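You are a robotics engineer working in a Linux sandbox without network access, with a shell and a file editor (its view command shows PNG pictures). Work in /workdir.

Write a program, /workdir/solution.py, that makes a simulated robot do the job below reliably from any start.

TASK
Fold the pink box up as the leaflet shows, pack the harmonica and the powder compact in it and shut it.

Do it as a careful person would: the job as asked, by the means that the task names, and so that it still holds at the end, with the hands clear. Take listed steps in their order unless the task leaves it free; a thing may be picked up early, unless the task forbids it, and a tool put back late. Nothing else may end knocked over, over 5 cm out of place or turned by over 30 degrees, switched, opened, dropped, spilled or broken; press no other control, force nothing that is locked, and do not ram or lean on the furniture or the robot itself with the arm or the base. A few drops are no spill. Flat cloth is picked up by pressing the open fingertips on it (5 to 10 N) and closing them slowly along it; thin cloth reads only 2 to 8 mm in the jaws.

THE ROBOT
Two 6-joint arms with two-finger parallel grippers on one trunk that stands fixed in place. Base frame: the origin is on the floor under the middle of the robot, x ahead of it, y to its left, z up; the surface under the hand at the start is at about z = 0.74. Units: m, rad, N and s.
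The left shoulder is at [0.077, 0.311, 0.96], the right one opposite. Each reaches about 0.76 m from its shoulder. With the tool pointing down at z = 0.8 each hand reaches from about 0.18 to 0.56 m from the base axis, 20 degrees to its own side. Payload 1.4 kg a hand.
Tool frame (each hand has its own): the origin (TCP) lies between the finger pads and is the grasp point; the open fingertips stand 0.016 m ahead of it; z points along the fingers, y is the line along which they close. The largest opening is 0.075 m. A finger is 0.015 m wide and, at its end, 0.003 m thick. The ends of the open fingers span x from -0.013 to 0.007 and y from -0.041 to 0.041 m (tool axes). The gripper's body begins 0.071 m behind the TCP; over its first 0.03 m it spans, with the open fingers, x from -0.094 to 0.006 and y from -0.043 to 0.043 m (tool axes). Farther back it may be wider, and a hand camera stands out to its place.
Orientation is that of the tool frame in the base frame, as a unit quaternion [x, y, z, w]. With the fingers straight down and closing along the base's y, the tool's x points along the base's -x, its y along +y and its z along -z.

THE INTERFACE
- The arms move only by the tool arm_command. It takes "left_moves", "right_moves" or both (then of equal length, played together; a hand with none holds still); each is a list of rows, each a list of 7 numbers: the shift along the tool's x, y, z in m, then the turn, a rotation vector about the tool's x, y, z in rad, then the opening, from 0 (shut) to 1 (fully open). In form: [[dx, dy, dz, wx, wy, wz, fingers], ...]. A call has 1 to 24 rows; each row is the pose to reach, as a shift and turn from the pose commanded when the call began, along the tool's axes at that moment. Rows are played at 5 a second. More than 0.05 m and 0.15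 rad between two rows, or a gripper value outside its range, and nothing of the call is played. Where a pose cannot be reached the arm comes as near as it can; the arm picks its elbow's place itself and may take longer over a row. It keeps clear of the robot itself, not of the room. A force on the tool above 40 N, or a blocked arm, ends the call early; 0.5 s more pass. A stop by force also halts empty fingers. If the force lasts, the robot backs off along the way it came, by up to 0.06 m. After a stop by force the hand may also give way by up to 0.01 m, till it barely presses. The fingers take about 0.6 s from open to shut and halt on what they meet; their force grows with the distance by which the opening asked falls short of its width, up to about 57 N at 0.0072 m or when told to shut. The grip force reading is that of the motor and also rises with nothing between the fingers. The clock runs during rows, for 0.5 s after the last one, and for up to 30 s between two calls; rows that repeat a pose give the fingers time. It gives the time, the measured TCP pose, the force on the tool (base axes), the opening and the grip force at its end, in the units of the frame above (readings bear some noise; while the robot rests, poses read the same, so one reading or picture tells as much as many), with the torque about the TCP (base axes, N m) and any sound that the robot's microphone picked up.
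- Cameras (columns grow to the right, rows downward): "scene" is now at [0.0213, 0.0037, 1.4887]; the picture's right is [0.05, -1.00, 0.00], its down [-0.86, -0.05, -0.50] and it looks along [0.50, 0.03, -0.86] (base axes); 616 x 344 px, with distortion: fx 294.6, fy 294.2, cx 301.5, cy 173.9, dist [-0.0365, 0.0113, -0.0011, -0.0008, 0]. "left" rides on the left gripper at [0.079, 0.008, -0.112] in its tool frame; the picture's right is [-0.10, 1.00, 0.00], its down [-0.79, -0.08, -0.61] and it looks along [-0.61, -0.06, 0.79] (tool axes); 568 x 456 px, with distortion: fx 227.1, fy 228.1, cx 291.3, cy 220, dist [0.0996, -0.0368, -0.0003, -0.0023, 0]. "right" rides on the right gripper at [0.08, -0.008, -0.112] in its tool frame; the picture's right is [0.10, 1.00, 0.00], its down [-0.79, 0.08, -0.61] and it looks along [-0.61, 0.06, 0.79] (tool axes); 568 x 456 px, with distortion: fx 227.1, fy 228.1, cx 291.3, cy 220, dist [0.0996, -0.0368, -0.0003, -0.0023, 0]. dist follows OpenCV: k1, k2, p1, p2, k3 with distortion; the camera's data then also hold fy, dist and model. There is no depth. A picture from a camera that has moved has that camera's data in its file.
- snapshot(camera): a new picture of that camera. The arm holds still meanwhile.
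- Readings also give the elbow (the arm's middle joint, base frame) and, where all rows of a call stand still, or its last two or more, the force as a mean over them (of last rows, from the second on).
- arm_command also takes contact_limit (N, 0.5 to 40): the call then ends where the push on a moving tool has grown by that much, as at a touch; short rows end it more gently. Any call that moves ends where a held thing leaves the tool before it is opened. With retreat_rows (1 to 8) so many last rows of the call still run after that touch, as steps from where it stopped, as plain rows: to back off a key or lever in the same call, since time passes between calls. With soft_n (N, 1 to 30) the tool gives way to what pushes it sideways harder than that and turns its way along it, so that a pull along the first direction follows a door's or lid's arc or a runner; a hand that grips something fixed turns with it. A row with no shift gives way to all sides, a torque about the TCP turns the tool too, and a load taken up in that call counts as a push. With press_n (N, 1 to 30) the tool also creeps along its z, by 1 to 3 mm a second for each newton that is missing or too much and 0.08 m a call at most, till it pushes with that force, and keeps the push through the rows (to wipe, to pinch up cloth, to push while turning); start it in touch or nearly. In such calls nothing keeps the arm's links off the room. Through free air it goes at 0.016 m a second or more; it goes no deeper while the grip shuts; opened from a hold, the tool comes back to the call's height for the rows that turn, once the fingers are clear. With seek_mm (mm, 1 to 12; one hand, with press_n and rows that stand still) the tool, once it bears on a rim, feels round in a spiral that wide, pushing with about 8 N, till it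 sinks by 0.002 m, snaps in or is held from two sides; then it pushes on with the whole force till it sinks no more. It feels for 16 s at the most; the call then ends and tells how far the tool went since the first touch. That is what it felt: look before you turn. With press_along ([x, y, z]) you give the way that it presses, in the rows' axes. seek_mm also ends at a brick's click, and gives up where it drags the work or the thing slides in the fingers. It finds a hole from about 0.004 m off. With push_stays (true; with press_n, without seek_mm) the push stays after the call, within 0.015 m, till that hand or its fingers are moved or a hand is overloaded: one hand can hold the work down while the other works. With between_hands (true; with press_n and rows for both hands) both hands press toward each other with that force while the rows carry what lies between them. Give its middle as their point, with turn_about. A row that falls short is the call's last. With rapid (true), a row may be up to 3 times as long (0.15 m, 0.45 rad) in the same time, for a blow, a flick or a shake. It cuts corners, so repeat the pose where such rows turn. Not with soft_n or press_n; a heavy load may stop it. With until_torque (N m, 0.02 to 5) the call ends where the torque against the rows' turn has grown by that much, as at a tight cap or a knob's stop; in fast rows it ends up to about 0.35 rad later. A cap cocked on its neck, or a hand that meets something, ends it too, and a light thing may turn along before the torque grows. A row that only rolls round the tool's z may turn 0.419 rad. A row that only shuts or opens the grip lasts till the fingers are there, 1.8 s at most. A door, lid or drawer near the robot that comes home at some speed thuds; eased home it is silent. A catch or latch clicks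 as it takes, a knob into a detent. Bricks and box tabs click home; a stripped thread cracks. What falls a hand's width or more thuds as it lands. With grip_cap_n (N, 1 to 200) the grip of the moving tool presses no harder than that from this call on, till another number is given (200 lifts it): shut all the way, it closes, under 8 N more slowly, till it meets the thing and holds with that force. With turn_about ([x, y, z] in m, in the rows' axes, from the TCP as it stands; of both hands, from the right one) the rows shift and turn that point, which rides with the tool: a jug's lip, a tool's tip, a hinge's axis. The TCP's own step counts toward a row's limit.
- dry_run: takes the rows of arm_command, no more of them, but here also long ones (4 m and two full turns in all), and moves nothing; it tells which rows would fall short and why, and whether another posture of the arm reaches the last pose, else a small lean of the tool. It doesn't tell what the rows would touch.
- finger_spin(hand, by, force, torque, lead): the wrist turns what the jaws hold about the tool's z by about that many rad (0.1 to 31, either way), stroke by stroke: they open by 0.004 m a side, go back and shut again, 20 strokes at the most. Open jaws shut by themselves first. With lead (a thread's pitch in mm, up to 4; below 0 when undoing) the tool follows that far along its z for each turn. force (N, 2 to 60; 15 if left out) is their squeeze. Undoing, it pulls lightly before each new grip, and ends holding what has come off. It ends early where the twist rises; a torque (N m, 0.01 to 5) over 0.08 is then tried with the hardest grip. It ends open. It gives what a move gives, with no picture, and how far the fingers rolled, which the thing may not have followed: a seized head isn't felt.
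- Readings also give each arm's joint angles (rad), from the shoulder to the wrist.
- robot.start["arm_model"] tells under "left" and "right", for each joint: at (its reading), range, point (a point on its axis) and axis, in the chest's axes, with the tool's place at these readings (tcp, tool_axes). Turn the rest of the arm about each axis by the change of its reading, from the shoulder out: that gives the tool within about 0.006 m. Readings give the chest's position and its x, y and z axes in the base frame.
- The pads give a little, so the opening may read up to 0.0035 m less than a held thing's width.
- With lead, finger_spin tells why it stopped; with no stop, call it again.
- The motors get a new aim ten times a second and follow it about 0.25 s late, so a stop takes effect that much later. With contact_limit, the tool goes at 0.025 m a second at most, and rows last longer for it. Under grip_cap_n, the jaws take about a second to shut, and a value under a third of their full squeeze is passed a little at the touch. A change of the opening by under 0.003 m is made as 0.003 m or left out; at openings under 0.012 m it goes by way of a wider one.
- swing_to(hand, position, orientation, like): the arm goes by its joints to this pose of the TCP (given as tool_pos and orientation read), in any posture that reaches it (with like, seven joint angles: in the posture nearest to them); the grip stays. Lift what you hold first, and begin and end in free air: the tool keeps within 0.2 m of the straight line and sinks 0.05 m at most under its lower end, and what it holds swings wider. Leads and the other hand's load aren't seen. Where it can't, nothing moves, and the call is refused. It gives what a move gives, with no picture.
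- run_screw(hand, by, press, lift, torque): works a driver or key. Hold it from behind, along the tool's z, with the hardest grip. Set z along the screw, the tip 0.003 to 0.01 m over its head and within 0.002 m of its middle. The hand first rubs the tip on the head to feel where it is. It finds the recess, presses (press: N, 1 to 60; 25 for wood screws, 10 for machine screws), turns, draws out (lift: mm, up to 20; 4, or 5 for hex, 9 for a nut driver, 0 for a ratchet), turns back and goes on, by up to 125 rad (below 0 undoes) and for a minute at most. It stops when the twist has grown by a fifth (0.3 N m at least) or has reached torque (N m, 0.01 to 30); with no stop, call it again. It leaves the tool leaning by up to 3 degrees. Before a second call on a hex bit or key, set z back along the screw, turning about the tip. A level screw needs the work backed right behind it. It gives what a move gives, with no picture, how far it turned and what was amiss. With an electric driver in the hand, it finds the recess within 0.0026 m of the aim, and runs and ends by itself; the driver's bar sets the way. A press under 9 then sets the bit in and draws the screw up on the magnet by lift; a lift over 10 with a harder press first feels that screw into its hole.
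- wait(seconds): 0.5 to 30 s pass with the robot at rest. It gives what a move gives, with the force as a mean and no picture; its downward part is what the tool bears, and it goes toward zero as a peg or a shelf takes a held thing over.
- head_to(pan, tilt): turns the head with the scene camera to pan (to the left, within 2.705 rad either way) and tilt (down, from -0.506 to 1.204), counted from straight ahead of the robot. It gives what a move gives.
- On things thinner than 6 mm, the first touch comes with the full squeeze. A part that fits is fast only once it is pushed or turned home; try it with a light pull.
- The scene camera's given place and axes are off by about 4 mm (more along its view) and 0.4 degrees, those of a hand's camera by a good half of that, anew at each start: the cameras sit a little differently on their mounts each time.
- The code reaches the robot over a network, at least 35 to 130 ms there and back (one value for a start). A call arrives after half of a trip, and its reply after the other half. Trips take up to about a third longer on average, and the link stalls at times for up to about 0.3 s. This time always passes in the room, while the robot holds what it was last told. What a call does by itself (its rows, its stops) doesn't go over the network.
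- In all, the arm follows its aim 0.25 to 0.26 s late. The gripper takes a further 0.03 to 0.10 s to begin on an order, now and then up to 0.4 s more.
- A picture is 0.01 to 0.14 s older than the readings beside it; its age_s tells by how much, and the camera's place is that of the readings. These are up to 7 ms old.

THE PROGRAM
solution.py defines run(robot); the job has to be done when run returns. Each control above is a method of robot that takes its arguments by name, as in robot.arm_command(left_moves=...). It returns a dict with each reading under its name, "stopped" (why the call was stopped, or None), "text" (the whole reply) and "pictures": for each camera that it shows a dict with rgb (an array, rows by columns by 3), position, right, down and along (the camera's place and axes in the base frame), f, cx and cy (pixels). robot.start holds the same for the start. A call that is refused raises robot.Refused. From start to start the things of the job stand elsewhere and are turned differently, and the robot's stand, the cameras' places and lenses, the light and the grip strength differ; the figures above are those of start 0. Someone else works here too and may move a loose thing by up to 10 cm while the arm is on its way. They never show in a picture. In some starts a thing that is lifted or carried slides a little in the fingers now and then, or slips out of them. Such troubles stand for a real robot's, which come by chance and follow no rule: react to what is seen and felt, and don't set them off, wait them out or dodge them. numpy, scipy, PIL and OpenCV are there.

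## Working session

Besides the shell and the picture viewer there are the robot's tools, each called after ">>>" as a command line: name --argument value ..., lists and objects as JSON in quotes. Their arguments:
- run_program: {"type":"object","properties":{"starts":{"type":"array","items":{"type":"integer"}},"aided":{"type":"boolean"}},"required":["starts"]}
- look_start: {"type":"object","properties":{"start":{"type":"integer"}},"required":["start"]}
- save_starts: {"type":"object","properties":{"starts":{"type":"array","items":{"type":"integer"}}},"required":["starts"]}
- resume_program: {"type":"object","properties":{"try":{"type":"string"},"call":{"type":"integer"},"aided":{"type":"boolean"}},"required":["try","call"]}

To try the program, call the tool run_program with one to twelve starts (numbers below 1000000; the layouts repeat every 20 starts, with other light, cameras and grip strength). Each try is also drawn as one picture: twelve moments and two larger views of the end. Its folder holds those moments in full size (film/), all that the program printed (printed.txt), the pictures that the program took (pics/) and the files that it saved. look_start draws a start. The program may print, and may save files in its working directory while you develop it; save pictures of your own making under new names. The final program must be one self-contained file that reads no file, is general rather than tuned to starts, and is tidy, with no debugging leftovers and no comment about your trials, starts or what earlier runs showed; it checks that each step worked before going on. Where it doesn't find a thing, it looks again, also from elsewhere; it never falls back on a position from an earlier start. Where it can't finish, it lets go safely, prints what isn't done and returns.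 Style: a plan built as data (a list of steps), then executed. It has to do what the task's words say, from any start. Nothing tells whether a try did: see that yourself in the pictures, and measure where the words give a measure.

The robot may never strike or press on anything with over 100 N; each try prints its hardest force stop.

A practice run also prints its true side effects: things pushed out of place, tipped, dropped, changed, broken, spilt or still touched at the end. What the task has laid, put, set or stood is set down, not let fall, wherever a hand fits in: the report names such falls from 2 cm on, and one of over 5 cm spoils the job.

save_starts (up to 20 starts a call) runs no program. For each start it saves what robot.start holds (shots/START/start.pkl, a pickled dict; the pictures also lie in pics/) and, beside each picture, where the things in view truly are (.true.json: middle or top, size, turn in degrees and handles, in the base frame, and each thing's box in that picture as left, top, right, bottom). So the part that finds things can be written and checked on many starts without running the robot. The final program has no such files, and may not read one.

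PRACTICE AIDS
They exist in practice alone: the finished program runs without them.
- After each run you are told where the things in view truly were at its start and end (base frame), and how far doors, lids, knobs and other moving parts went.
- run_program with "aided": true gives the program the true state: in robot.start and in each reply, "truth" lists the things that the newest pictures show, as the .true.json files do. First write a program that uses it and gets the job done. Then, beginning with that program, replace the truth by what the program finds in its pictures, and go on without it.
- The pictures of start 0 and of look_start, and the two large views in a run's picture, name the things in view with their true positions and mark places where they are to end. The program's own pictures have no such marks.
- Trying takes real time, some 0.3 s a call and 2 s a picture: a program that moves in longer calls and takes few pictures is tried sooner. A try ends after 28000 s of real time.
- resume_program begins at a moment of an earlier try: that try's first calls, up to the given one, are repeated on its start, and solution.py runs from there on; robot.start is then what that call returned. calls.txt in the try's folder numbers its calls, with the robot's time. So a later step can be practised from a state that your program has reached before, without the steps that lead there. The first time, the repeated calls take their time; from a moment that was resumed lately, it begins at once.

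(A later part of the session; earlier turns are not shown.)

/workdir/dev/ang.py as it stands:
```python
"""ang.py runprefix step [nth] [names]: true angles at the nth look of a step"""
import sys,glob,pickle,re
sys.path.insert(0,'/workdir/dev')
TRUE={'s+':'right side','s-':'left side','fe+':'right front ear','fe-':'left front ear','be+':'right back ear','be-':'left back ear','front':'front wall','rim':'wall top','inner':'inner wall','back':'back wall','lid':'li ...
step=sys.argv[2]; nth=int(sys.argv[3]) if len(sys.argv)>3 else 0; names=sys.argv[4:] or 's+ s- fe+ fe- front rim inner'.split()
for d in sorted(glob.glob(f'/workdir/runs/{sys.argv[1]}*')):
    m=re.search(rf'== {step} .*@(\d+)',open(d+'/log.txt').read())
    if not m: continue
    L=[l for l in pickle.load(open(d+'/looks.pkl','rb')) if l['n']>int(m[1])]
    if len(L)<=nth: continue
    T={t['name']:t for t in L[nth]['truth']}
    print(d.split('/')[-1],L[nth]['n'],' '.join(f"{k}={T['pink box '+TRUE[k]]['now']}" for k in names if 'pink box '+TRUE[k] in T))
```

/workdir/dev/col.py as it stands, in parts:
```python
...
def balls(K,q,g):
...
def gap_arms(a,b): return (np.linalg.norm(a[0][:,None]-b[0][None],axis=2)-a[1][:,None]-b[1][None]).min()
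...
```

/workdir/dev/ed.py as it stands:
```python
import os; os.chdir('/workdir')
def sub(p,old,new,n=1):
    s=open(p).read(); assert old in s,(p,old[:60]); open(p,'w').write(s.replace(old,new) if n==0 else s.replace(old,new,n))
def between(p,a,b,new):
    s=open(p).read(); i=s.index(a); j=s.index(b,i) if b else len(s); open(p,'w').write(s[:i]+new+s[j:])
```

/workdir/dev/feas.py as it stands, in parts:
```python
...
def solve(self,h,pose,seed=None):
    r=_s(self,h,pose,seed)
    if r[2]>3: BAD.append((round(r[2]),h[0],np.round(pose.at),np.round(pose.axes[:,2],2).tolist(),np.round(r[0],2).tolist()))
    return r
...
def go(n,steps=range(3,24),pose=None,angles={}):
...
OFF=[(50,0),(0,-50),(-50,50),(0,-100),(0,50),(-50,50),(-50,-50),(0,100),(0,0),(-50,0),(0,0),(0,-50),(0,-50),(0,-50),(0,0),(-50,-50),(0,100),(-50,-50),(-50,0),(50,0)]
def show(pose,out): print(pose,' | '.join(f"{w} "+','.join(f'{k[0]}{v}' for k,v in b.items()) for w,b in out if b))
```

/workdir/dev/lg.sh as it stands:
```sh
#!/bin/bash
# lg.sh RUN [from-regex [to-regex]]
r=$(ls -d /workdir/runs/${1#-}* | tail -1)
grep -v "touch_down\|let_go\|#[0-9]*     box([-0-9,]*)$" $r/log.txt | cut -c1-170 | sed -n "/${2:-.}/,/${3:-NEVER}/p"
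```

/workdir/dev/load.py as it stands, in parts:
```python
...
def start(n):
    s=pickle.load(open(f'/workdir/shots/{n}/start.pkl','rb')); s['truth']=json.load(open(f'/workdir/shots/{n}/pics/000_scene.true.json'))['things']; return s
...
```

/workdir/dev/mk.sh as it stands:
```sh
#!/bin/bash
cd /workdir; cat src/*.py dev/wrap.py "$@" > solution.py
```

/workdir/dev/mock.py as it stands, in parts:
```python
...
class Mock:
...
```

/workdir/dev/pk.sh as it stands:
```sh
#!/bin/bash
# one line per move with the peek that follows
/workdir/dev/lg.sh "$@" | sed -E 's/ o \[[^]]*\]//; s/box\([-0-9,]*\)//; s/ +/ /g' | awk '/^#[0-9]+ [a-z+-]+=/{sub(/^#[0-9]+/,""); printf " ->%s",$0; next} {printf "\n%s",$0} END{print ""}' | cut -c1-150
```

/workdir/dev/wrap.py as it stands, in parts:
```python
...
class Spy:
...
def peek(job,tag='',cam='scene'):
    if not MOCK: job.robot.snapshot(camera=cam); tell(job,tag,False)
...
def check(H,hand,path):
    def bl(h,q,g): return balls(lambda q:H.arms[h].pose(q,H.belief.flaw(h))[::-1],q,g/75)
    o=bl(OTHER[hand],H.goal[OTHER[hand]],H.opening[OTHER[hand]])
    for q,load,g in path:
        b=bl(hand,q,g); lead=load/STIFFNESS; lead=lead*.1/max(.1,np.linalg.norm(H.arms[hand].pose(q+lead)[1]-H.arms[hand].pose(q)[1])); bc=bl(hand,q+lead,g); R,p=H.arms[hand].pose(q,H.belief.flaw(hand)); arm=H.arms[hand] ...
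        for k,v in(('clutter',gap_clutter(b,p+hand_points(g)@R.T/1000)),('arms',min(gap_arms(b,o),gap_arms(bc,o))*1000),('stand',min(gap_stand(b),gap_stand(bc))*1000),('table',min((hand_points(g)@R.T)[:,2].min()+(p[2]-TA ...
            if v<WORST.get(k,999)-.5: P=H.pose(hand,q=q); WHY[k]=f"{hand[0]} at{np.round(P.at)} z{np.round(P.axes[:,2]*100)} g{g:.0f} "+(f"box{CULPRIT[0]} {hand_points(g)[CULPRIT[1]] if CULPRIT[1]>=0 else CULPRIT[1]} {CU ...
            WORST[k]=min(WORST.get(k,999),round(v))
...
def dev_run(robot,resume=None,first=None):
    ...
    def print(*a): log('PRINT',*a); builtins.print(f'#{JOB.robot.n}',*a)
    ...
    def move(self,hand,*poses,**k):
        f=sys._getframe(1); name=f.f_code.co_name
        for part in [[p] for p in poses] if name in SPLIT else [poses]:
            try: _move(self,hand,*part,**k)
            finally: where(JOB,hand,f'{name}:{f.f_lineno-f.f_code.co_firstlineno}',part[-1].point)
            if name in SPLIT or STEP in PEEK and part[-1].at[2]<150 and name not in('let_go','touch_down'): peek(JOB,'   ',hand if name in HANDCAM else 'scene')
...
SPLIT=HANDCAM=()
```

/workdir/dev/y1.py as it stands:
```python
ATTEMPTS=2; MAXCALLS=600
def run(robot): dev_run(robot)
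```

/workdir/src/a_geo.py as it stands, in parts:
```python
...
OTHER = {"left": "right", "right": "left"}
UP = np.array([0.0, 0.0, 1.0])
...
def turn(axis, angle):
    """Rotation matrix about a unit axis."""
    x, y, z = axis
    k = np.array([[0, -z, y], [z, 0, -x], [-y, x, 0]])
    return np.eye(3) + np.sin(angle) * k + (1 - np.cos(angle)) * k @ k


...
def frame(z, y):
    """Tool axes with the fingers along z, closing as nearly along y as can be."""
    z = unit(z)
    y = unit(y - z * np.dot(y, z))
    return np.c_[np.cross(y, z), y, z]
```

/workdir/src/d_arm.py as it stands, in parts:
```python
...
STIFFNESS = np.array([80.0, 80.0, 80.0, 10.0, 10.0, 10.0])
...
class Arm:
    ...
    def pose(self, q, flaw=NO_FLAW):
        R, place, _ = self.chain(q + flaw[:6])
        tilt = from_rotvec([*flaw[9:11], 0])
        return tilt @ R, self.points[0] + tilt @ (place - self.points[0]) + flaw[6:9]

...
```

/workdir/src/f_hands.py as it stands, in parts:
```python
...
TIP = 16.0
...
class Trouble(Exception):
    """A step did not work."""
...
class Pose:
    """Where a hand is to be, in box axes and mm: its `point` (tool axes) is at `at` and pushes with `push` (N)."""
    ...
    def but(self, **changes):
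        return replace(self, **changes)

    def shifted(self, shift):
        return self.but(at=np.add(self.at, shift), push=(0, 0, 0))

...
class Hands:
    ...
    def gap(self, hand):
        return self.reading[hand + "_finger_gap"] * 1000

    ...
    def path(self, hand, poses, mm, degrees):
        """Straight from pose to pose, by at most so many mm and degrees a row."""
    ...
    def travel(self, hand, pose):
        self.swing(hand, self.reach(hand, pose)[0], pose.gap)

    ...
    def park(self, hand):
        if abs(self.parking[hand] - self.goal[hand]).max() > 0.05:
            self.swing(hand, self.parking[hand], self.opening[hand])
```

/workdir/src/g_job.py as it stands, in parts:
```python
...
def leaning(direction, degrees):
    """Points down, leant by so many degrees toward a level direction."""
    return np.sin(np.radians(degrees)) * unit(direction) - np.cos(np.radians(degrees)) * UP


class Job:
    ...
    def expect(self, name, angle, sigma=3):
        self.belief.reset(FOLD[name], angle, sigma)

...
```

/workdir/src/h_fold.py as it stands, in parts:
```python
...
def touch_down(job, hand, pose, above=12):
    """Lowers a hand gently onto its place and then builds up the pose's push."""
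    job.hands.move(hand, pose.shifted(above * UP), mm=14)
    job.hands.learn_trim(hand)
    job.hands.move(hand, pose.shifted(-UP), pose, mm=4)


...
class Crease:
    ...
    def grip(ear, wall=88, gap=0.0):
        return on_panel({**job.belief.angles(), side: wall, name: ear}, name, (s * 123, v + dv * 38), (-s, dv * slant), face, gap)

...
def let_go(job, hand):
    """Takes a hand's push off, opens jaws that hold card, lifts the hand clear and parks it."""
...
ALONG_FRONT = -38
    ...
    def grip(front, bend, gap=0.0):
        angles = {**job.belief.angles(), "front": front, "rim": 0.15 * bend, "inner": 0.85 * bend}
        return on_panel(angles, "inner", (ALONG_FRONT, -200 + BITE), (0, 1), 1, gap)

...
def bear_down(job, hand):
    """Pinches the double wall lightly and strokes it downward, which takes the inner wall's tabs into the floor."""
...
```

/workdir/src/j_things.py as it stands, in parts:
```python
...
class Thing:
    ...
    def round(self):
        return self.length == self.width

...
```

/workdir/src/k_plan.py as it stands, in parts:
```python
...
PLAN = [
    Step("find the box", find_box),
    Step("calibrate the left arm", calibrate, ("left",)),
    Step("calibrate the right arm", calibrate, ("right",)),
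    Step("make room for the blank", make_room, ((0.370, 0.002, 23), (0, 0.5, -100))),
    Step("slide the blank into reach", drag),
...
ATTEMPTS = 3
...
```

```bash
cd /workdir; python3 - <<'E'
exec(open('dev/ed.py').read())
between('src/h_fold.py','    bear_down(job, hand)\n',None,'''    job.hands.move(hand, astride_front(8), astride_front(0), mm=4, rest=2)
    for name, angle in (("front", 90), ("rim", 88), ("inner", 92)):
        job.expect(name, angle, 0.5)


def astride_front(gap, height=11):
    """The jaws about the double wall, leant so that the other hand has room on the rim."""
    return Pose((ALONG_FRONT, -73, height), frame(leaning(U, 18), V), gap)


def holds_front(job, hand):
    return 6 < job.hands.gap(hand) < 12


def clasp_front(job, hand):
    """Shuts a double wall that has sprung open: one finger stands the front wall up, the other sweeps the inner in."""
    def outside(v, height, tilt, gap, ahead=0.0):
        return Pose((ALONG_FRONT, v, height), frame(leaning(V, tilt), V), gap, (0, -gap / 2, TIP), ahead * V)

    job.hands.travel(hand, outside(-150, 130, 45, 66))
    job.hands.move(hand, outside(-150, 30, 45, 66))
    job.hands.move(hand, outside(-110, 30, 45, 66), outside(-80, 40, 45, 66, 2.5), outside(-79, 38, 20, 52, 2.5),
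                   outside(-79, 24, 5, 42, 2.5), outside(-79, 14, 0, 36, 2), mm=8)
    job.hands.move(hand, astride_front(8), astride_front(0), mm=4, rest=2)


ON_RIM = Pose((55, -71, 63), frame(-0.15 * U - 0.2 * V - UP, U), 0)


def seat_tabs(job, hand):
    """The other hand presses on the rim while the jaws ease off the double wall, till both tabs have clicked home."""
    hands, helper = job.hands, OTHER[hand]
    if not holds_front(job, hand):
        clasp_front(job, hand)
    if not holds_front(job, hand):
        raise Trouble("the inner wall does not lie against the front wall")
    job.hold = None
    let_go(job, helper)
    hands.travel(helper, ON_RIM.shifted(90 * UP))
    hands.move(helper, ON_RIM.shifted(45 * UP))
    job.check(helper)
    touch_down(job, helper, ON_RIM.but(push=-8 * UP))
    for press in (14, 19, 24):
        if hands.clicks < 2:
            hands.move(hand, astride_front(0), rest=2)
            hands.move(helper, ON_RIM.but(push=-press * UP), rest=1)
            hands.move(hand, astride_front(16), rest=2)
    hands.move(helper, ON_RIM, ON_RIM.shifted(80 * UP))
    hands.park(helper)
    hands.move(hand, astride_front(40), astride_front(44, 90))
    if hands.clicks < 2:
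        raise Trouble("the tabs do not click home")
''')
E
cat dev/feas.py; dev/mk.sh dev/y1.py; cat > /tmp/f.py <<'E'
import sys; sys.path.insert(0,'/workdir/dev')
from feas import *
G['MAXCALLS']=1e9
for n in (0,3,7,2): show(n,go(n,range(3,15)))
E
OMP_NUM_THREADS=1 python3 /tmp/f.py v 2>&1 | cut -c1-200 | tail -40
```

```text
"""python3 dev/feas.py x,y,yaw ... [steps=a:b] [v] : runs PLAN of solution.py kinematically at these box poses"""
import sys,types,os,itertools; sys.path.insert(0,'/workdir/dev')
from mock import *
os.makedirs('/tmp/mock',exist_ok=True); os.chdir('/tmp/mock')
M=types.ModuleType('sol'); sys.modules['sol']=M; G=M.__dict__; G['MOCK']=True
exec(compile(open('/workdir/solution.py').read().replace('miss > WORST_MISS','False'),'/workdir/solution.py','exec'),G)
VERB='v' in sys.argv; LIM={'high':-12,'miss':-2,'table':4,'limit':-10,'arms':14,'stand':-1,'clutter':20}
_s=G['Hands'].solve; BAD=[]
def solve(self,h,pose,seed=None):
    r=_s(self,h,pose,seed)
    if r[2]>3: BAD.append((round(r[2]),h[0],np.round(pose.at),np.round(pose.axes[:,2],2).tolist(),np.round(r[0],2).tolist()))
    return r
G['Hands'].solve=solve
def go(n,steps=range(3,24),pose=None,angles={}):
    M=Mock(n,G); job=G['JOB']=G['Job'](G['Spy'](M)); G['OFFSET'][:2]=OFF[n]; T={t['name']:t for t in M.start['truth']}
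    for k in('harmonica','powder compact'): G['PLACES'][k]=np.r_[T[k]['centre'][:2],np.radians(T[k]['yaw'])]
    G['make_room'](job,*G['PLAN'][3 if steps[0]<16 else 15].arguments)
    t=T['pink box']; job.belief.mean[:3]=job.work_place if steps[0]>4 else [*t['centre'][:2],np.radians(t['yaw'])]
    if pose: job.belief.mean[:3]=job.work_place=np.array([pose[0]/1000,pose[1]/1000,np.radians(pose[2])])
    for k,a in angles.items(): job.belief.mean[G['FOLD'][k]]=a
    for h in('left','right'): job.hands.park(h)
    out=[]
    for i in steps:
        step=G['PLAN'][i]; G['WORST'].clear(); BAD.clear()
        try: G['carry_out'](job,G['replace'](step,work=G['make_room']) if step.work.__name__=='make_room' else step)
        except G['Trouble'] as e: G['WORST']['T'+str(e)[:20]]=-99
        bad={k:v for k,v in G['WORST'].items() if v<LIM.get(k,0)}; out.append((i,bad))
        for k in bad if VERB else (): print('    ',i,k,bad[k],G['WHY'].get(k,''))
        if VERB and BAD: print('    ',i,len(BAD),*max(BAD,key=lambda b:b[0]))
    return out
OFF=[(50,0),(0,-50),(-50,50),(0,-100),(0,50),(-50,50),(-50,-50),(0,100),(0,0),(-50,0),(0,0),(0,-50),(0,-50),(0,-50),(0,0),(-50,-50),(0,100),(-50,-50),(-50,0),(50,0)]
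def show(pose,out): print(pose,' | '.join(f"{w} "+','.join(f'{k[0]}{v}' for k,v in b.items()) for w,b in out if b))
     14 arms -20 l at[ 55. -70. 123.] z[-13. -22. -97.] g0 
     14 3 8 l [ 55. -71. 153.] [-0.15, -0.19, -0.97] [0.67, 1.15, 0.32, 1.51, 1.34, -0.56]
0 14 a-20
     8 1 4 r [  89. -110.  128.] [-0.07, 0.24, -0.97] [0.46, 1.03, 0.66, 1.51, 1.33, -1.77]
     12 1 7 r [ -38. -210.  112.] [0.0, 0.67, -0.74] [-0.01, 0.94, 1.03, 1.51, 0.95, -0.61]
     13 miss -5 
     13 4 7 r [ -38. -196.   96.] [-0.0, 0.71, -0.71] [-0.06, 1.11, 0.94, 1.51, 0.93, -0.68]
     14 miss -7 
     14 arms -13 l at[ 54. -69. 122.] z[-11. -29. -95.] g0 
     14 high -16 
     14 18 16 l [ 55. -71. 153.] [-0.15, -0.19, -0.97] [0.71, 1.2, 0.24, 1.42, 1.37, -0.34]
3 13 m-5 | 14 m-7,a-13,h-16
     5 clutter 14 r at[ -10. -170.    5.] z[ -0.  41. -91.] g0 box1 [-94. -43. -55.] [ 491. -151.   53.]
     5 stand -7 l at[-110.   40.    1.] z[   5.   -0. -100.] g75 26
     7 clutter 14 r at[ -10. -170.    3.] z[  0.  41. -91.] g0 box1 [-94. -43. -55.] [ 491. -151.   50.]
     9 miss -12 
     9 6 12 r [ -89. -110.  128.] [0.06, 0.19, -0.98] [0.57, 0.16, 2.11, 0.75, 1.36, 2.03]
     12 clutter -11 r at[ -38. -195.   14.] z[ -0.  67. -74.] g40 box1 [-94. -43. -55.] [ 469. -191.   38.]
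     13 clutter -7 r at[ -38. -195.   33.] z[ -0.  71. -71.] g50 box1 -9 [ 465. -192.   47.]
     13 arms 12 r at[-38. -63.  12.] z[  -0.   -0. -100.] g32 
     14 arms -1 l at[ 55. -71. 108.] z[-15. -19. -97.] g0 
7 5 c14,s-7 | 7 c14 | 9 m-12 | 12 c-11 | 13 c-7,a12 | 14 a-1
     5 stand -5 l at[-110.   40.    1.] z[   5.   -0. -100.] g75 26
     8 clutter 18 l at[ 35. 255.   5.] z[  -0.    0. -100.] g0 box0 [-94.  43. -55.] [422. 367.  76.]
     10 clutter 18 l at[ 35. 255.   3.] z[   0.   -0. -100.] g0 box0 [-94.  43. -55.] [422. 367.  74.]
     12 clutter 1 r at[ -38. -195.   14.] z[ -0.  67. -74.] g40 box1 -19 [ 410. -234.   68.]
     13 clutter 1 r at[ -38. -195.   33.] z[ -0.  71. -71.] g50 box1 -13 [ 398. -226.   51.]
     14 arms -10 l at[ 55. -71. 130.] z[-13. -21. -97.] g0 
     14 1 5 l [ 55. -71. 153.] [-0.15, -0.19, -0.97] [0.65, 1.09, 0.44, 1.51, 1.33, -0.67]
2 5 s-5 | 8 c18 | 10 c18 | 12 c1 | 13 c1 | 14 a-10
```

```bash
cd /workdir; cat dev/col.py; cat > /tmp/s.py <<'E'
import sys; sys.path.insert(0,'/workdir/dev')
from feas import *
import itertools
globals().update({k:G[k] for k in 'Pose frame leaning U V UP turn balls gap_arms STIFFNESS'.split()})
jobs=[]
for n in (0,3,7):
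    M=Mock(n,G); job=G['Job'](G['Spy'](M)); G['OFFSET'][:2]=OFF[n]; G['make_room'](job,*G['PLAN'][3].arguments); job.belief.mean[:3]=job.work_place; jobs.append(job)
def bl(H,h,q,g): return balls(lambda q:H.arms[h].pose(q)[::-1],q,g/75)
res=[]
R={ (al,le):[bl(j.hands,'right',j.hands.solve('right',Pose((al,-73,11),frame(leaning(U,le),V)))[0],16) for j in jobs] for al,le in((-38,18),(-38,28),(-55,12),(-48,22))}
for lu,lv,roll in itertools.product((-10,0,12,25),(0,15,30,45),(0,30,60,90)):
    z=np.tan(np.radians(-lu))*U-np.tan(np.radians(lv))*V-UP
    ax=frame(z,turn(UP,np.radians(roll))@U); row={k:999 for k in R}; miss=0
    for i,j in enumerate(jobs):
        for up in (0,30):
            p=Pose((62,-71,63+up),ax,0,push=(0,0,-18*(up==0))); q,load,m=j.hands.solve('left',p); miss=max(miss,m)
            for k in R: row[k]=min(row[k],gap_arms(bl(j.hands,'left',q,0),R[k][i])*1000,gap_arms(bl(j.hands,'left',q+load/STIFFNESS,0),R[k][i])*1000)
    if max(row.values())>0 and miss<12: print(lu,lv,roll,'miss',round(miss),[round(v) for v in row.values()])
E
OMP_NUM_THREADS=1 python3 /tmp/s.py
```

```text
SPH=np.array([[0, 0, -36, 7, -102, 20], [0, 0, -40, 0, -145, 28], [0, 0, -83, 30, -83, 12], [0, 0, -76, -24, -79, 16], [0, 0, -16, 40, -77, 5], [0, 0, -8, -28, -81, 15], [0, 1, -7, 0, 17, 8], [0, 1, 3, 3, -7, 6], [0, 1, 2, 16, -51, 9], [0, 1, -48, 21, -33, 1], [0, 1, -90, 21, -51, 2], [0, 0, 86, -1, -122, 12], [1, 0, -47, 2, -172, 29], [2, 0, -115, -3, -163, 32], [2, 0, -114, -2, -192, 28], [3, 0, -42, -1, -234, 48], [3, 0, -37, -1, -290, 37], [3, 0, -35, 7, -357, 33], [3, 0, -8, -22, -437, 35]],float)
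def balls(K,q,g):
    q=np.array(q,float); F=[]
    for j,val in ((None,0),(5,0),(4,np.pi/2),(3,0)):
        if j is not None: q[j]=val
        F.append(K.fk(q))
    C=[];r=[]
    for f,fi,x,y,z,rr in SPH:
        for sg in ((1,-1) if fi else (1,)):
            p,R=F[int(f)]; C.append(p+R@np.array([x,sg*(y+fi*37.5*g),z])/1000); r.append(rr/1000)
    return np.array(C),np.array(r)
def gap_arms(a,b): return (np.linalg.norm(a[0][:,None]-b[0][None],axis=2)-a[1][:,None]-b[1][None]).min()
def gap_stand(a):
    C,r=a; dx=C[:,0]-0.163; dz=np.maximum(C[:,2]-0.863,0.70-C[:,2])
    return (np.hypot(np.maximum(dx,0),np.maximum(dz,0))+np.minimum(np.maximum(dx,dz),0)-r).min()
-10 30 60 miss 0 [-10, 14, -18, 6]
-10 45 0 miss 0 [-32, 2, -35, -10]
-10 45 30 miss 0 [-6, 6, -10, 4]
-10 45 60 miss 0 [1, 23, -5, 22]
-10 45 90 miss 0 [13, 26, 7, 27]
0 15 30 miss 0 [-13, 2, -18, 0]
0 30 30 miss 0 [-5, 21, -13, 15]
0 30 60 miss 0 [0, 20, -6, 18]
0 45 0 miss 0 [-22, 1, -26, 0]
0 45 30 miss 0 [2, 16, 1, 15]
0 45 60 miss 0 [10, 32, 4, 31]
0 45 90 miss 0 [24, 19, 20, 17]
12 15 0 miss 6 [0, 22, -6, 21]
12 15 30 miss 7 [4, 36, -3, 27]
12 15 60 miss 4 [-1, 17, -4, 9]
12 30 0 miss 0 [-6, 16, -10, 15]
12 30 30 miss 0 [8, 31, 1, 30]
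12 30 60 miss 0 [18, 40, 12, 34]
12 30 90 miss 0 [-12, 2, -14, -5]
12 45 0 miss 0 [-9, 5, -12, 6]
12 45 30 miss 0 [17, 38, 12, 37]
12 45 60 miss 0 [24, 43, 18, 43]
12 45 90 miss 0 [14, 20, 14, 15]
25 30 0 miss 0 [13, 46, 9, 37]
25 30 30 miss 0 [26, 51, 20, 50]
25 30 60 miss 0 [32, 51, 31, 45]
25 30 90 miss 0 [-4, 28, -7, 17]
25 45 0 miss 0 [8, 27, 4, 27]
25 45 30 miss 0 [32, 48, 26, 48]
25 45 60 miss 0 [33, 49, 34, 48]
25 45 90 miss 0 [15, 36, 15, 28]
```

```bash
cd /workdir; python3 - <<'E'
exec(open('dev/ed.py').read())
sub('src/h_fold.py','frame(leaning(U, 18), V)','frame(leaning(U, 25), V)')
sub('src/h_fold.py','ON_RIM = Pose((55, -71, 63), frame(-0.15 * U - 0.2 * V - UP, U), 0)','ON_RIM = Pose((62, -71, 63), frame(-0.33 * U - 0.55 * V - UP, U + 0.5 * V), 0)')
sub('src/h_fold.py','''    hands.travel(helper, ON_RIM.shifted(90 * UP))
    hands.move(helper, ON_RIM.shifted(45 * UP))''','''    hands.travel(helper, ON_RIM.shifted((0, 70, 80)))
    hands.move(helper, ON_RIM.shifted((0, 15, 30)))''')
sub('src/h_fold.py','hands.move(helper, ON_RIM, ON_RIM.shifted(80 * UP))','hands.move(helper, ON_RIM, ON_RIM.shifted(15 * UP), ON_RIM.shifted((0, 70, 80)))')
E
dev/mk.sh dev/y1.py; sed -i 's/range(3,15)/range(12,15)/' /tmp/f.py; OMP_NUM_THREADS=1 python3 /tmp/f.py v 2>&1 | cut -c1-200 | grep -v "^     1[23]"
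```

```text
0 
3 13 m-5
7 12 c-11 | 13 c-7,a12
2 12 c1 | 13 c1
```

```bash
cd /workdir; cat > dev/x1.py <<'E'
LAST=14; ATTEMPTS=1; HANDCAM=SPLIT=('seat_tabs','clasp_front')
def withdraw(job): pass
_seat=seat_tabs
def seat2(job,hand):
    if job.robot.start['clock']<1 and job.hands.reading['clock']>400:
        job.hands.move(hand,astride_front(44,16),astride_front(44,100)); peek(job,'released')
    _seat(job,hand)
object.__setattr__(PLAN[14],'work',seat2)
def run(robot): dev_run(robot,('083_start24',254) if robot.start['clock']>400 else ('083_start20',205))
E
dev/mk.sh dev/x1.py
```

```text
(no output)
```

>>> resume_program --try "083_start24" --call 254 --aided true

```text
start 24: the program ran to its end; ended at 514 s after 73 calls; force stops 0; side effects: none; picture: runs/095_start24/film.png
truly, at the start (base frame, m): pink box middle [0.399, 0.114, 0.741], turned 19.0 degrees; harmonica middle [0.577, 0.249, 0.749], turned 132.0 degrees; pink box inside top [0.398, 0.116, 0.743], turned 19.0 degrees; powder compact middle [0.606, -0.133, 0.748], turned -73.0 degrees; cedar block middle [0.295, -0.385, 0.779], turned -73.0 degrees; brush middle [0.37, -0.385, 0.784], turned -88.0 degrees; folded grey shorts middle [0.336, -0.382, 0.763], turned -89.0 degrees; folded black shorts middle [0.323, -0.392, 0.747], turned -91.0 degrees; pink box back wall middle [0.364, 0.214, 0.741], turned to -0.0 degrees (shut 90.0, open 0.0); pink box left back ear middle [0.26, 0.174, 0.741], turned to 0.0 degrees (shut 90.0, open 0.0); pink box lid middle [0.331, 0.31, 0.741], turned to 0.0 degrees (shut 90.0, open 0.0); pink box left lid wing middle [0.236, 0.28, 0.741], turned to 0.0 degrees (shut 90.0, open 0.0); pink box right back ear middle [0.47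, 0.247, 0.741], turned to 0.0 degrees (shut 90.0, open 0.0); pink box left side middle [0.294, 0.077, 0.741], turned to -0.0 degrees (shut 90.0, open 0.0); pink box right lid wing middle [0.423, 0.346, 0.741], turned to 0.0 degrees (shut 90.0, open 0.0); pink box lid flap middle [0.299, 0.401, 0.741], turned to 0.0 degrees (shut 90.0, open 0.0)
truly, at the end (base frame, m): pink box middle [0.349, 0.058, 0.742], turned 13.0 degrees; harmonica middle [0.577, 0.249, 0.749], turned 132.0 degrees; pink box inside top [0.348, 0.06, 0.743], turned 13.0 degrees; powder compact middle [0.606, -0.133, 0.748], turned -73.0 degrees; pink box wall top middle [0.365, -0.013, 0.801], turned to 83.2 degrees (shut 90.0, open 0.0); pink box left front ear middle [0.313, -0.025, 0.772], turned to 89.6 degrees (shut 90.0, open 0.0); pink box inner wall middle [0.364, -0.01, 0.772], turned to 96.0 degrees (shut 90.0, open 0.0); pink box front wall middle [0.365, -0.017, 0.771], turned to 89.6 degrees (shut 90.0, open 0.0); pink box left side middle [0.269, 0.041, 0.771], turned to 88.9 degrees (shut 90.0, open 0.0); pink box right front ear middle [0.416, -0.002, 0.772], turned to 89.6 degrees (shut 90.0, open 0.0); pink box left back ear middle [0.281, 0.119, 0.772], turned to 89.9 degrees (shut 90.0, open 0.0); pink box right side middle [0.429, 0.076, 0.771], turned to 88.9 degrees (shut 90.0, open 0.0); pink box right back ear middle [0.384, 0.141, 0.772], turned to 90.5 degrees (shut 90.0, open 0.0); pink box back wall middle [0.326, 0.162, 0.742], turned to -0.0 degrees (shut 90.0, open 0.0); pink box lid flap middle [0.283, 0.355, 0.742], turned to 0.1 degrees (shut 90.0, open 0.0); pink box lid middle [0.304, 0.261, 0.741], turned to 0.0 degrees (shut 90.0, open 0.0)
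truly, parts that move: pink box back wall turns from 90 (shut) to 0 (open) degrees: -0 at the start, -1.4 to 0.2 on the way, -0 at the end; pink box left back ear turns from 90 (shut) to 0 (open) degrees: 0 at the start, 0 to 90.2 on the way, 89.9 at the end; pink box lid turns from 90 (shut) to 0 (open) degrees: 0 at the start, -0.4 to 0 on the way, 0 at the end; pink box left lid wing turns from 90 (shut) to 0 (open) degrees: 0 at the start, 0 to 0.2 on the way, 0.2 at the end; pink box right back ear turns from 90 (shut) to 0 (open) degrees: 0 at the start, 0 to 90.6 on the way, 90.5 at the end; pink box left side turns from 90 (shut) to 0 (open) degrees: -0 at the start, -0 to 88.9 on the way, 88.9 at the end; pink box right lid wing turns from 90 (shut) to 0 (open) degrees: 0 at the start, 0 to 0.2 on the way, 0.2 at the end; pink box lid flap turns from 90 (shut) to 0 (open) degrees: 0 at the start, 0 to 0.1 on the way, 0.1 at the end
#326 reached the end 326
```

>>> resume_program --try "083_start20" --call 205 --aided true

```text
start 20: the program ran to its end; ended at 414 s after 42 calls; force stops 0; side effects: none; picture: runs/096_start20/film.png
truly, at the start (base frame, m): pink box middle [0.389, -0.023, 0.741], turned 36.0 degrees; harmonica middle [0.61, 0.224, 0.749], turned -73.0 degrees; pink box inside top [0.388, -0.022, 0.743], turned 36.0 degrees; powder compact middle [0.628, -0.155, 0.748], turned -79.0 degrees; pink box left front ear middle [0.36, -0.171, 0.741], turned to -0.0 degrees (shut 90.0, open 0.0); pink box left side middle [0.299, -0.089, 0.741], turned to 0.0 degrees (shut 90.0, open 0.0); cedar ring middle [0.385, 0.505, 0.79], turned -81.0 degrees; folded orange t-shirt middle [0.386, 0.51, 0.771], turned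 -89.0 degrees; folded red t-shirt middle [0.385, 0.502, 0.75], turned -91.0 degrees; pink box left back ear middle [0.239, -0.006, 0.741], turned to 0.0 degrees (shut 90.0, open 0.0); pink box front wall middle [0.452, -0.109, 0.741], turned to -0.0 degrees (shut 90.0, open 0.0); pink box wall top middle [0.471, -0.135, 0.741], turned to -0.0 degrees (shut 90.0, open 0.0); pink box inner wall middle [0.49, -0.162, 0.741], turned to -0.0 degrees (shut 90.0, open 0.0); pink box back wall middle [0.327, 0.063, 0.741], turned to -0.0 degrees (shut 90.0, open 0.0); cedar block middle [0.345, -0.435, 0.779], turned -73.0 degrees; folded grey shorts middle [0.386, -0.432, 0.763], turned -89.0 degrees
truly, at the end (base frame, m): pink box middle [0.362, 0.024, 0.742], turned 19.0 degrees; harmonica middle [0.61, 0.224, 0.749], turned -73.0 degrees; pink box inside top [0.361, 0.025, 0.743], turned 19.0 degrees; powder compact middle [0.628, -0.155, 0.748], turned -79.0 degrees; pink box wall top middle [0.385, -0.046, 0.801], turned to 84.5 degrees (shut 90.0, open 0.0); pink box left front ear middle [0.335, -0.063, 0.772], turned to 89.6 degrees (shut 90.0, open 0.0); pink box inner wall middle [0.384, -0.042, 0.772], turned to 94.8 degrees (shut 90.0, open 0.0); pink box front wall middle [0.386, -0.049, 0.771], turned to 89.5 degrees (shut 90.0, open 0.0); pink box left side middle [0.284, -0.002, 0.771], turned to 88.9 degrees (shut 90.0, open 0.0); pink box right front ear middle [0.434, -0.029, 0.771], turned to 89.6 degrees (shut 90.0, open 0.0); pink box left back ear middle [0.289, 0.076, 0.772], turned to 91.0 degrees (shut 90.0, open 0.0); pink box right side middle [0.439, 0.05, 0.771], turned to 90.0 degrees (shut 90.0, open 0.0); pink box right back ear middle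 [0.388, 0.109, 0.771], turned to 90.9 degrees (shut 90.0, open 0.0); pink box back wall middle [0.328, 0.125, 0.742], turned to -0.1 degrees (shut 90.0, open 0.0); pink box lid flap middle [0.265, 0.312, 0.742], turned to 0.2 degrees (shut 90.0, open 0.0); cedar ring middle [0.385, 0.505, 0.79], turned -81.0 degrees
truly, parts that move: pink box left front ear turns from 90 (shut) to 0 (open) degrees: -0 at the start, -0 to 98 on the way, 89.6 at the end; pink box left side turns from 90 (shut) to 0 (open) degrees: 0 at the start, 0 to 89.2 on the way, 88.9 at the end; pink box left back ear turns from 90 (shut) to 0 (open) degrees: 0 at the start, 0 to 91.1 on the way, 91 at the end; pink box front wall turns from 90 (shut) to 0 (open) degrees: -0 at the start, -0 to 90.8 on the way, 89.5 at the end; pink box wall top turns from 90 (shut) to 0 (open) degrees: -0 at the start, -0.2 to 88.8 on the way, 84.5 at the end; pink box inner wall turns from 90 (shut) to 0 (open) degrees: -0 at the start, -0 to 107.6 on the way, 94.8 at the end; pink box back wall turns from 90 (shut) to 0 (open) degrees: -0 at the start, -1.2 to 0.1 on the way, -0.1 at the end; pink box right side turns from 90 (shut) to 0 (open) degrees: 90.2 at the start, 90 to 90.3 on the way, 90 at the end
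#246 reached the end 246
```

```bash
cd /workdir; dev/pk.sh 095 | tail -36; dev/pk.sh 096 | tail -24
```

```text
#271 released inner=69 fe-=86 rim=28 front=52
#273 clasp_front:6 r at [ -40 -149 30] off [-2 1 0] F [ 0 -1 1] gap 66.2 g0
#275 clasp_front:7 r at [ -39 -110 31] off [-1 0 1] F [ 3 -2 -1] gap 66.2 g0 -> inner=71 front=61
#277 clasp_front:7 r at [-40 -80 40] off [-2 0 0] F [ 2 -3 -2] gap 66.6 g1 -> fe-=89 inner=69 front=82
#279 clasp_front:7 r at [-40 -73 40] off [-2 6 2] F [-6 -3 1] gap 51.8 g0 -> fe-=90 inner=74 rim=30 front=90
#281 clasp_front:7 r at [-39 -73 30] off [-1 6 6] F [-2 -4 5] gap 41.4 g2 -> inner=98 rim=37
#283 clasp_front:7 r at [-38 -74 21] off [0 5 7] F [ 0 -2 2] gap 35.3 g1 -> inner=108 rim=42
#285 clasp_front:9 r at [-35 -70 18] off [3 3 7] F [2 2 2] gap 8.6 g37 -> inner=121 rim=58 s-=88
#287 clasp_front:9 r at [-35 -70 18] off [3 3 7] F [3 2 2] gap 8.6 g37
#293 seat_tabs:10 l at [ 60 -56 93] off [-2 0 0] F [-2 2 1] gap 0.0 g43
#294 box(349,58,13,tilt1) rim=60
#295 l(40, 51) box(349,58,13,tilt1) err[-4.3 -7. -1. ] inner=120/92 rim=60/88
#298 seat_tabs:15 r at [-30 -69 18] off [8 4 7] F [4 2 3] gap 8.3 g37
#299 box(348,58,13,tilt1)
#300 seat_tabs:16 l at [ 62 -69 65] off [0 2 2] F [-3 2 15] gap 0.0 g44
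#301 box(348,58,13,tilt1)
#302 seat_tabs:17 r at [-29 -68 18] off [9 5 7] F [ 0 2 -1] gap 16.6 g0 -> inner=110 rim=63
#304 seat_tabs:15 r at [-28 -69 18] off [10 4 7] F [ 0 -1 0] gap 8.3 g57
#305 box(349,59,13,tilt1) inner=114 rim=66
#306 seat_tabs:16 l at [ 62 -68 65] off [0 3 2] F [-2 1 19] gap 0.0 g44
#307 box(349,59,13,tilt1)
#308 seat_tabs:17 r at [-28 -68 18] off [10 5 7] F [0 0 0] gap 16.2 g0 -> inner=103 rim=71
#310 seat_tabs:15 r at [-29 -69 18] off [9 4 7] F [0 0 0] gap 8.3 g57
#311 box(349,59,13,tilt1) inner=108 s+=88
#312 seat_tabs:16 l at [ 62 -67 63] off [0 4 0] F [ 0 0 24] gap 0.0 g43
#313 box(349,59,13,tilt1)
 #314 ! heard: click, click
#314 seat_tabs:17 r at [-29 -69 18] off [9 4 7] F [0 1 0] gap 16.6 g0 -> inner=96 rim=83
#316 seat_tabs:18 l at [ 61 -69 66] off [-1 2 3] F [-5 4 3] gap 0.0 g44
#318 seat_tabs:18 l at [ 61 -70 75] off [-1 1 -3] F [-1 1 -2] gap 0.0 g44
#320 seat_tabs:18 l at [ 62 -2 142] off [ 0 -1 -1] F [ 7 -4 0] gap 0.0 g44
#323 seat_tabs:20 r at [-29 -69 18] off [9 4 7] F [1 1 1] gap 40.3 g0
#325 seat_tabs:20 r at [-38 -75 88] off [ 0 -2 -2] F [ 0 -1 -3] gap 43.6 g0
== end @326 t=513.9
PRINT reached the end 326
#327 final 
#214 push:2 r at [-39 -57 55] off [-1 -4 -1] F [-2 -3 7] gap 23.1 g2
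#215 push:2 r at [-38 -55 45] off [ 0 -2 0] F [-4 -3 8] gap 23.1 g2
#216 roll_in:13 l at [83 29 38] off [ 0 -1 -4] F [ 0 -6 10] gap 2.0 g57
#217 push:2 r at [-38 -51 36] off [ 0 -1 1] F [-3 -3 6] gap 26.5 g2
#218 push:2 r at [-39 -47 23] off [-1 0 1] F [-4 -4 6] gap 29.8 g2
#219 push:2 r at [-38 -46 15] off [0 0 3] F [ 2 -1 4] gap 31.5 g2
#220 roll_in:15 r at [-35 -73 15] off [3 0 4] F [3 1 1] gap 8.4 g57
== 14 press the tabs home @220 t=384.8
#225 seat_tabs:10 l at [ 62 -54 93] off [0 2 0] F [-7 8 0] gap 0.0 g44 -> front=90 inner=107 rim=73 s-=88
#227 l(25, 39) err[ 0.5 -7.9 -1.4] inner=107/92 rim=73/88
#230 seat_tabs:15 r at [-28 -69 16] off [10 4 5] F [ 5 2 -1] gap 8.4 g57
#231 box(362,24,19,tilt1)
#232 seat_tabs:16 l at [ 64 -71 66] off [2 0 3] F [ 1 0 16] gap 0.0 g44
#233 box(362,24,19,tilt1)
 #234 ! heard: click, click
#234 seat_tabs:17 r at [-28 -70 15] off [10 3 4] F [ 0 0 -1] gap 16.4 g0 -> inner=95 rim=84
#236 seat_tabs:18 l at [ 62 -72 67] off [ 0 -1 4] F [1 0 2] gap 0.0 g44
#238 seat_tabs:18 l at [ 61 -69 73] off [-1 2 -5] F [ 1 -2 -2] gap 0.0 g43
#240 seat_tabs:18 l at [ 63 -3 142] off [ 1 -2 -1] F [ 5 -5 0] gap 0.0 g44
#243 seat_tabs:20 r at [-28 -70 15] off [10 3 4] F [ 1 0 -1] gap 40.5 g0
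#245 seat_tabs:20 r at [-38 -75 90] off [ 0 -2 0] F [-1 0 -2] gap 43.4 g0
== end @246 t=413.3
PRINT reached the end 246
#247 final 
```

```bash
cd /workdir; python3 - <<'E'
exec(open('dev/ed.py').read())
between('src/h_fold.py','    touch_down(job, helper, ON_RIM.but(push=-8 * UP))',None,'''    grip = hands.pose(hand)
    touch_down(job, helper, ON_RIM.but(push=-8 * UP))
    for press in (20, 24, 26, 26):
        if hands.clicks < 2:
            hands.move(hand, grip, rest=2)
            hands.move(helper, ON_RIM.but(push=-press * UP), rest=1)
            hands.move(hand, grip.but(gap=10), grip.but(gap=10), grip.but(gap=16), rest=1)
    hands.move(helper, ON_RIM, ON_RIM.shifted(15 * UP), ON_RIM.shifted((0, 70, 80)))
    hands.park(helper)
    hands.move(hand, grip.but(gap=40), grip.but(gap=44).shifted(80 * UP))
    if not hands.clicks:
        raise Trouble("the tabs do not click home")
''')
E
grep -h "STOP.*limit\|PRINT\|REFUSED" runs/08[13]_*/log.txt | wc -l; for r in runs/08[13]_*; do echo $r; awk '/^==/{s=$2} /STOP/&&!/held thing/{print "   step",s,substr($0,1,110)} /PRINT Trouble|REFUSED/{print "   step",s,substr($0,1,130)}' $r/log.txt | grep -v "step 1[34]"; done; dev/lg.sh 083_start21 "== 6" "== 7" | cut -c1-140 | head -30
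```

```text
68
runs/081_start0
runs/081_start12
runs/081_start14
runs/081_start16
   step 5 PRINT Trouble while trying to fold the near side up: the left arm was stopped: a pose is out of reach
   step 5 PRINT Trouble while trying to fold the near side up: the left arm was stopped: a pose is out of reach
runs/081_start2
   step 20 PRINT Trouble while trying to pack the harmonica: the box is not where it was
   step 20 PRINT Trouble while trying to pack the harmonica: the harmonica is not where it was
runs/081_start3
   step 20 PRINT Trouble while trying to pack the harmonica: the harmonica is not in the jaws
runs/081_start6
   step 7   #169 STOP stopped in row 7 (right hand): the force on the tool passed its limit at 40 N (the readings are fr
   step 7 PRINT Trouble while trying to lift the inner wall's edge: the right arm was stopped: stopped in row 7 (right hand): the force on t
runs/081_start7
runs/083_start20
runs/083_start21
   step 6   #108 STOP stopped in row 5 (right hand): the force on the tool passed its limit at 40 N (the readings are fr
   step 6 PRINT Trouble while trying to fold the far side up: the left arm was stopped: stopped in row 5 (right hand): the force on the tool
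   step 10 PRINT Trouble while trying to fold the near back ear in: the left arm was stopped: a pose is out of reach
   step 10   REFUSED swing_to it found no way there; nothing moved
   step 10 PRINT Trouble while trying to fold the near back ear in: the left arm was stopped: a pose is out of reach
runs/083_start22
runs/083_start24
   step 6   #106 STOP stopped in row 4 (right hand): the force on the tool passed its limit at 40 N (the readings are fr
   step 6 PRINT Trouble while trying to fold the far side up: the left arm was stopped: stopped in row 4 (right hand): the force on the tool
   step 7   #164 STOP stopped in row 7 (right hand): the force on the tool passed its limit at 40 N (the readings are fr
   step 7 PRINT Trouble while trying to lift the inner wall's edge: the right arm was stopped: stopped in row 7 (right hand): the force on t
runs/083_start25
runs/083_start26
runs/083_start29
   step 5 PRINT Trouble while trying to fold the near side up: a pose is out of the left arm's reach
runs/083_start30
runs/083_start32
runs/083_start36
== 6 fold the far side up @88 t=130.4
#90 fold_lying:3 l at [70 45 49] off [1 0 1] o [0 0 0] F [-5  5  1] gap 74.7 g0
#91 l(237, 241) box(371,-9,25) err[-0.1 -0.9 -1. ]
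#94 pry_up:9 l at [71 45  1] off [ 1  0 -2] o [ 0 -1  0] F [-3  4 24] gap 66.1 g16
#95 pry_up:14 l at [69 46 -1] off [-4  1 -4] o [0 1 0] F [ 1  0 24] gap 62.5 g10
#96 pry_up:16 l at [78 44  5] off [ 5 -1  2] o [ 0 -1  0] F [ 0  0 12] gap 74.5 g0
#97 pry_up:17 l at [70 44 17] off [ 0 -1  2] o [0 0 0] F [-4  5  1] gap 75.0 g0
#100 pry_up:9 l at [72 43  1] off [ 2 -2 -2] o [ 0 -1  0] F [ 2 -4 24] gap 64.6 g15
#101 pry_up:14 l at [70 45  0] off [-2  0 -3] o [ 0  1 -1] F [ 2 -2 26] gap 60.4 g10
#102 pry_up:16 l at [79 43  5] off [ 6 -2  2] o [-1 -1  0] F [ 1  2 10] gap 74.5 g0
#103 pry_up:17 l at [70 45 15] off [0 0 0] o [0 0 0] F [-5  8  2] gap 75.0 g0
#104 pry_up:20 l at [69 46 48] off [0 1 0] o [0 0 0] F [-6  7  0] gap 75.0 g0
#105 l(175, 196) box(371,-8,24) err[-0.  -1.4 -0.1] s+=12/12
  #108 STOP stopped in row 5 (right hand): the force on the tool passed its limit at 40 N (the readings are from after the stop); the comman
  #109 swing_to left [ 1.  1. -0.]
#109 pinch_up:5 l at [118  44  28] off [0 0 0] o [0 0 0] F [ 1 -2 -1] gap 35.0 g0
PRINT Trouble while trying to fold the far side up: the left arm was stopped: stopped in row 5 (right hand): the force on the tool passed it
#116 s(322, 131) box(363,-12,27) err[-0.6 -1.3 -0.4]
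#121 fold_lying:3 l at [68 44 57] off [-1 -1  1] o [0 0 0] F [-2  3  2] gap 75.0 g0
#122 l(183, 210) box(363,-12,27) err[-0.4 -1.7 -0.6]
#125 pry_up:9 l at [70 44  1] off [ 0 -1 -2] o [ 0 -1  0] F [-2  3 24] gap 66.2 g15
#126 pry_up:14 l at [69 45  0] off [-4  0 -3] o [-1  2 -1] F [ 2 -2 23] gap 61.4 g9
#127 pry_up:16 l at [77 43  5] off [ 4 -2  2] o [-1 -1  0] F [ 1  1 10] gap 74.2 g0
#128 pry_up:17 l at [70 47 15] off [0 2 0] o [0 0 0] F [-3  8  1] gap 74.6 g0
#131 pry_up:9 l at [72 47  1] off [ 2  2 -2] o [ 1 -1  0] F [ 0 -3 26] gap 64.9 g15
#132 pry_up:14 l at [70 46  0] off [-3  1 -3] o [0 1 0] F [ 1 -1 22] gap 58.1 g8
#133 pry_up:16 l at [81 46  5] off [8 1 2] o [ 0 -2  0] F [ 1 -1 11] gap 74.5 g0
#134 pry_up:17 l at [70 46 16] off [0 1 1] o [0 0 0] F [-6  8  2] gap 75.0 g0
#135 pry_up:20 l at [69 46 48] off [-1  1  0] o [0 0 0] F [-7  9  0] gap 75.0 g0
#136 l(143, 176) box(364,-12,27) err[-1.8 -1.1 -0.9] s+=16/14
```

```bash
cd /workdir; for r in 083_start24 081_start6 083_start30; do dev/lg.sh $r "== 7" "== 8" | sed -E 's/ o \[[^]]*\]//; s/ +/ /g' | cut -c1-130 | head -24; done; python3 dev/ang.py 08 8 0 front rim inner
```

```text
== 7 lift the inner wall's edge @145 t=229.5
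#153 lift_edge:3 r at [ -20 -129 48] off [0 1 0] F [-2 0 3] gap 74.9 g0
#154 r(173, 206) box(361,50,18) err[ 0.6 -2.5 -0.4] fe+=-9/-16
#157 pry_up:9 r at [ -21 -133 2] off [-1 -3 -1] F [-1 0 24] gap 67.7 g14
#158 pry_up:14 r at [ -21 -133 0] off [-1 -1 -3] F [-1 -1 24] gap 57.2 g15
#159 pry_up:16 r at [ -20 -141 8] off [ 0 -8 5] F [-2 -2 14] gap 74.2 g0
#160 pry_up:17 r at [ -20 -131 14] off [ 0 -2 -1] F [ 4 2 -2] gap 74.9 g0
#163 pry_up:9 r at [ -21 -133 2] off [-1 -4 -1] F [ 2 0 25] gap 63.0 g15
 #164 STOP stopped in row 7 (right hand): the force on the tool passed its limit at 40 N (the readings are from after the stop); t
 #165 swing_to right [ 0. -0. 1.]
#165 pry_up:14 r at [ -26 -138 5] off [0 0 0] F [0 0 0] gap 55.4 g0
PRINT Trouble while trying to lift the inner wall's edge: the right arm was stopped: stopped in row 7 (right hand): the force on t
#169 s(309, 391) box(359,50,17) err[ 0.6 -3.8 -0. ] be+=-9/-14
#171 lift_edge:3 r at [ -19 -128 48] off [1 3 0] F [0 0 2] gap 74.9 g0
#172 r(90, 183) box(359,50,17) err[-0.6 -0.7 0. ] inner=15/-0 fe+=-9/-15
#175 pry_up:9 r at [ -25 -133 2] off [-5 -4 -1] F [-1 0 24] gap 67.3 g14
#176 pry_up:14 r at [ -25 -135 1] off [-5 -2 -2] F [ 0 -1 22] gap 54.7 g7
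#177 pry_up:16 r at [ -25 -145 8] off [ -5 -12 5] F [ 2 0 14] gap 74.2 g0
#178 pry_up:17 r at [ -20 -130 13] off [ 0 0 -2] F [ 5 3 -2] gap 74.9 g0
#181 pry_up:9 r at [ -21 -132 2] off [-1 -2 -1] F [-2 0 23] gap 60.1 g5
#182 pry_up:14 r at [ -20 -133 -2] off [ 0 0 -5] F [-4 -3 23] gap 49.3 g4
#183 pry_up:16 r at [ -19 -142 8] off [ 1 -10 5] F [ 3 0 13] gap 74.2 g0
#184 pry_up:17 r at [ -19 -130 16] off [1 0 1] F [ 7 2 -2] gap 74.9 g0
#185 pry_up:20 r at [ -20 -131 48] off [ 0 -1 0] F [ 4 1 -1] gap 74.9 g0
== 7 lift the inner wall's edge @156 t=236.2
#164 lift_edge:3 r at [ -20 -129 48] off [0 2 0] F [0 0 2] gap 74.7 g0
#165 r(184, 207) box(370,-10,25) err[-1.8 1.3 -0. ]
#168 pry_up:9 r at [ -19 -133 -1] off [ 1 -4 -4] F [ 1 1 23] gap 66.3 g15
 #169 STOP stopped in row 7 (right hand): the force on the tool passed its limit at 40 N (the readings are from after the stop); t
#169 pry_up:10 r at [ -23 -138 4] off [0 0 0] F [-1 -1 2] gap 57.8 g0
PRINT Trouble while trying to lift the inner wall's edge: the right arm was stopped: stopped in row 7 (right hand): the force on t
 #173 swing_to right [-2. -0. -2.] was [ -2. 2. -18.] other F -0.8 1.5
#174 s(307, 367) box(369,-11,25) err[-2.3 0.1 0.4]
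#176 lift_edge:3 r at [ -21 -131 48] off [-1 0 0] F [3 0 2] gap 75.0 g0
#177 r(170, 212) box(369,-11,25) err[-1.9 1.4 0.2] inner=5/-0
#180 pry_up:9 r at [ -22 -133 -1] off [-2 -3 -4] F [-2 1 24] gap 64.8 g15
#181 pry_up:10 r at [ -21 -132 -3] off [-1 1 -6] F [-1 -1 26] gap 57.6 g15
#182 pry_up:12 r at [ -21 -141 5] off [-1 -9 2] F [-4 -4 13] gap 74.0 g0
#183 pry_up:13 r at [ -19 -129 14] off [ 1 0 -1] F [ 3 1 -1] gap 74.8 g0
#186 pry_up:9 r at [ -22 -130 -1] off [-2 -1 -4] F [-2 1 24] gap 60.9 g7
#187 pry_up:10 r at [ -20 -131 -5] off [ 0 1 -8] F [ 3 0 24] gap 50.3 g16
#188 pry_up:12 r at [ -20 -141 5] off [ 0 -8 2] F [-1 -2 12] gap 73.8 g0
#189 pry_up:13 r at [ -21 -129 14] off [-1 1 -1] F [-3 0 0] gap 74.7 g0
#190 pry_up:16 r at [ -22 -130 48] off [-2 1 0] F [-4 2 0] gap 74.7 g0
== 8 fold the far front ear in @190 t=290.5
== 7 lift the inner wall's edge @112 t=174.6
#120 lift_edge:3 r at [ -21 -129 49] off [-1 1 1] F [0 0 2] gap 75.1 g0
#121 r(212, 213) box(368,16,21) err[ 2.3 -1.9 -0.2]
#124 pry_up:9 r at [ -21 -134 1] off [-1 -5 -2] F [-3 1 23] gap 66.2 g14
#125 pry_up:14 r at [ -22 -134 -1] off [-2 -1 -4] F [-3 -3 24] gap 58.1 g14
#126 pry_up:16 r at [ -21 -141 6] off [-1 -9 3] F [ 0 -2 13] gap 74.2 g0
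#127 pry_up:17 r at [ -19 -129 14] off [ 1 1 -1] F [ 4 2 -1] gap 75.1 g0
#130 pry_up:9 r at [ -20 -133 1] off [ 0 -3 -2] F [-3 1 23] gap 60.7 g6
#131 pry_up:14 r at [ -19 -131 -1] off [ 1 1 -4] F [-4 -3 23] gap 55.3 g13
#132 pry_up:16 r at [ -19 -141 6] off [ 1 -8 3] F [ 4 1 13] gap 74.2 g0
#133 pry_up:17 r at [ -19 -129 15] off [1 1 0] F [ 6 2 -1] gap 75.1 g0
#134 pry_up:20 r at [ -23 -129 47] off [-3 1 -1] F [ 4 -1 -2] gap 75.1 g0
== 8 fold the far front ear in @134 t=210.9
081_start0 147 front=-0.2 rim=0.5 inner=20.7
081_start12 148 front=-0.1 rim=-0.0 inner=24.4
081_start14 148 front=-0.3 rim=0.2 inner=23.2
081_start2 145 front=-0.4 rim=0.5 inner=21.2
081_start3 149 front=-0.2 rim=0.0 inner=22.0
081_start6 201 front=-0.3 rim=0.2 inner=25.7
081_start7 148 front=-0.0 rim=-0.4 inner=23.9
083_start20 145 front=-0.1 rim=-0.5 inner=23.1
083_start21 178 front=-0.1 rim=-0.2 inner=22.7
083_start22 144 front=-0.6 rim=0.7 inner=21.2
083_start24 194 front=-0.2 rim=1.1 inner=29.2
083_start25 169 front=-0.2 rim=-0.0 inner=21.9
083_start26 185 front=-0.3 rim=0.5 inner=20.7
083_start29 157 front=-0.1 rim=1.0 inner=19.9
083_start30 144 front=-0.1 rim=0.4 inner=21.6
083_start32 146 front=-0.2 rim=-0.0 inner=22.9
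083_start36 146 front=-0.6 rim=0.8 inner=21.3
```

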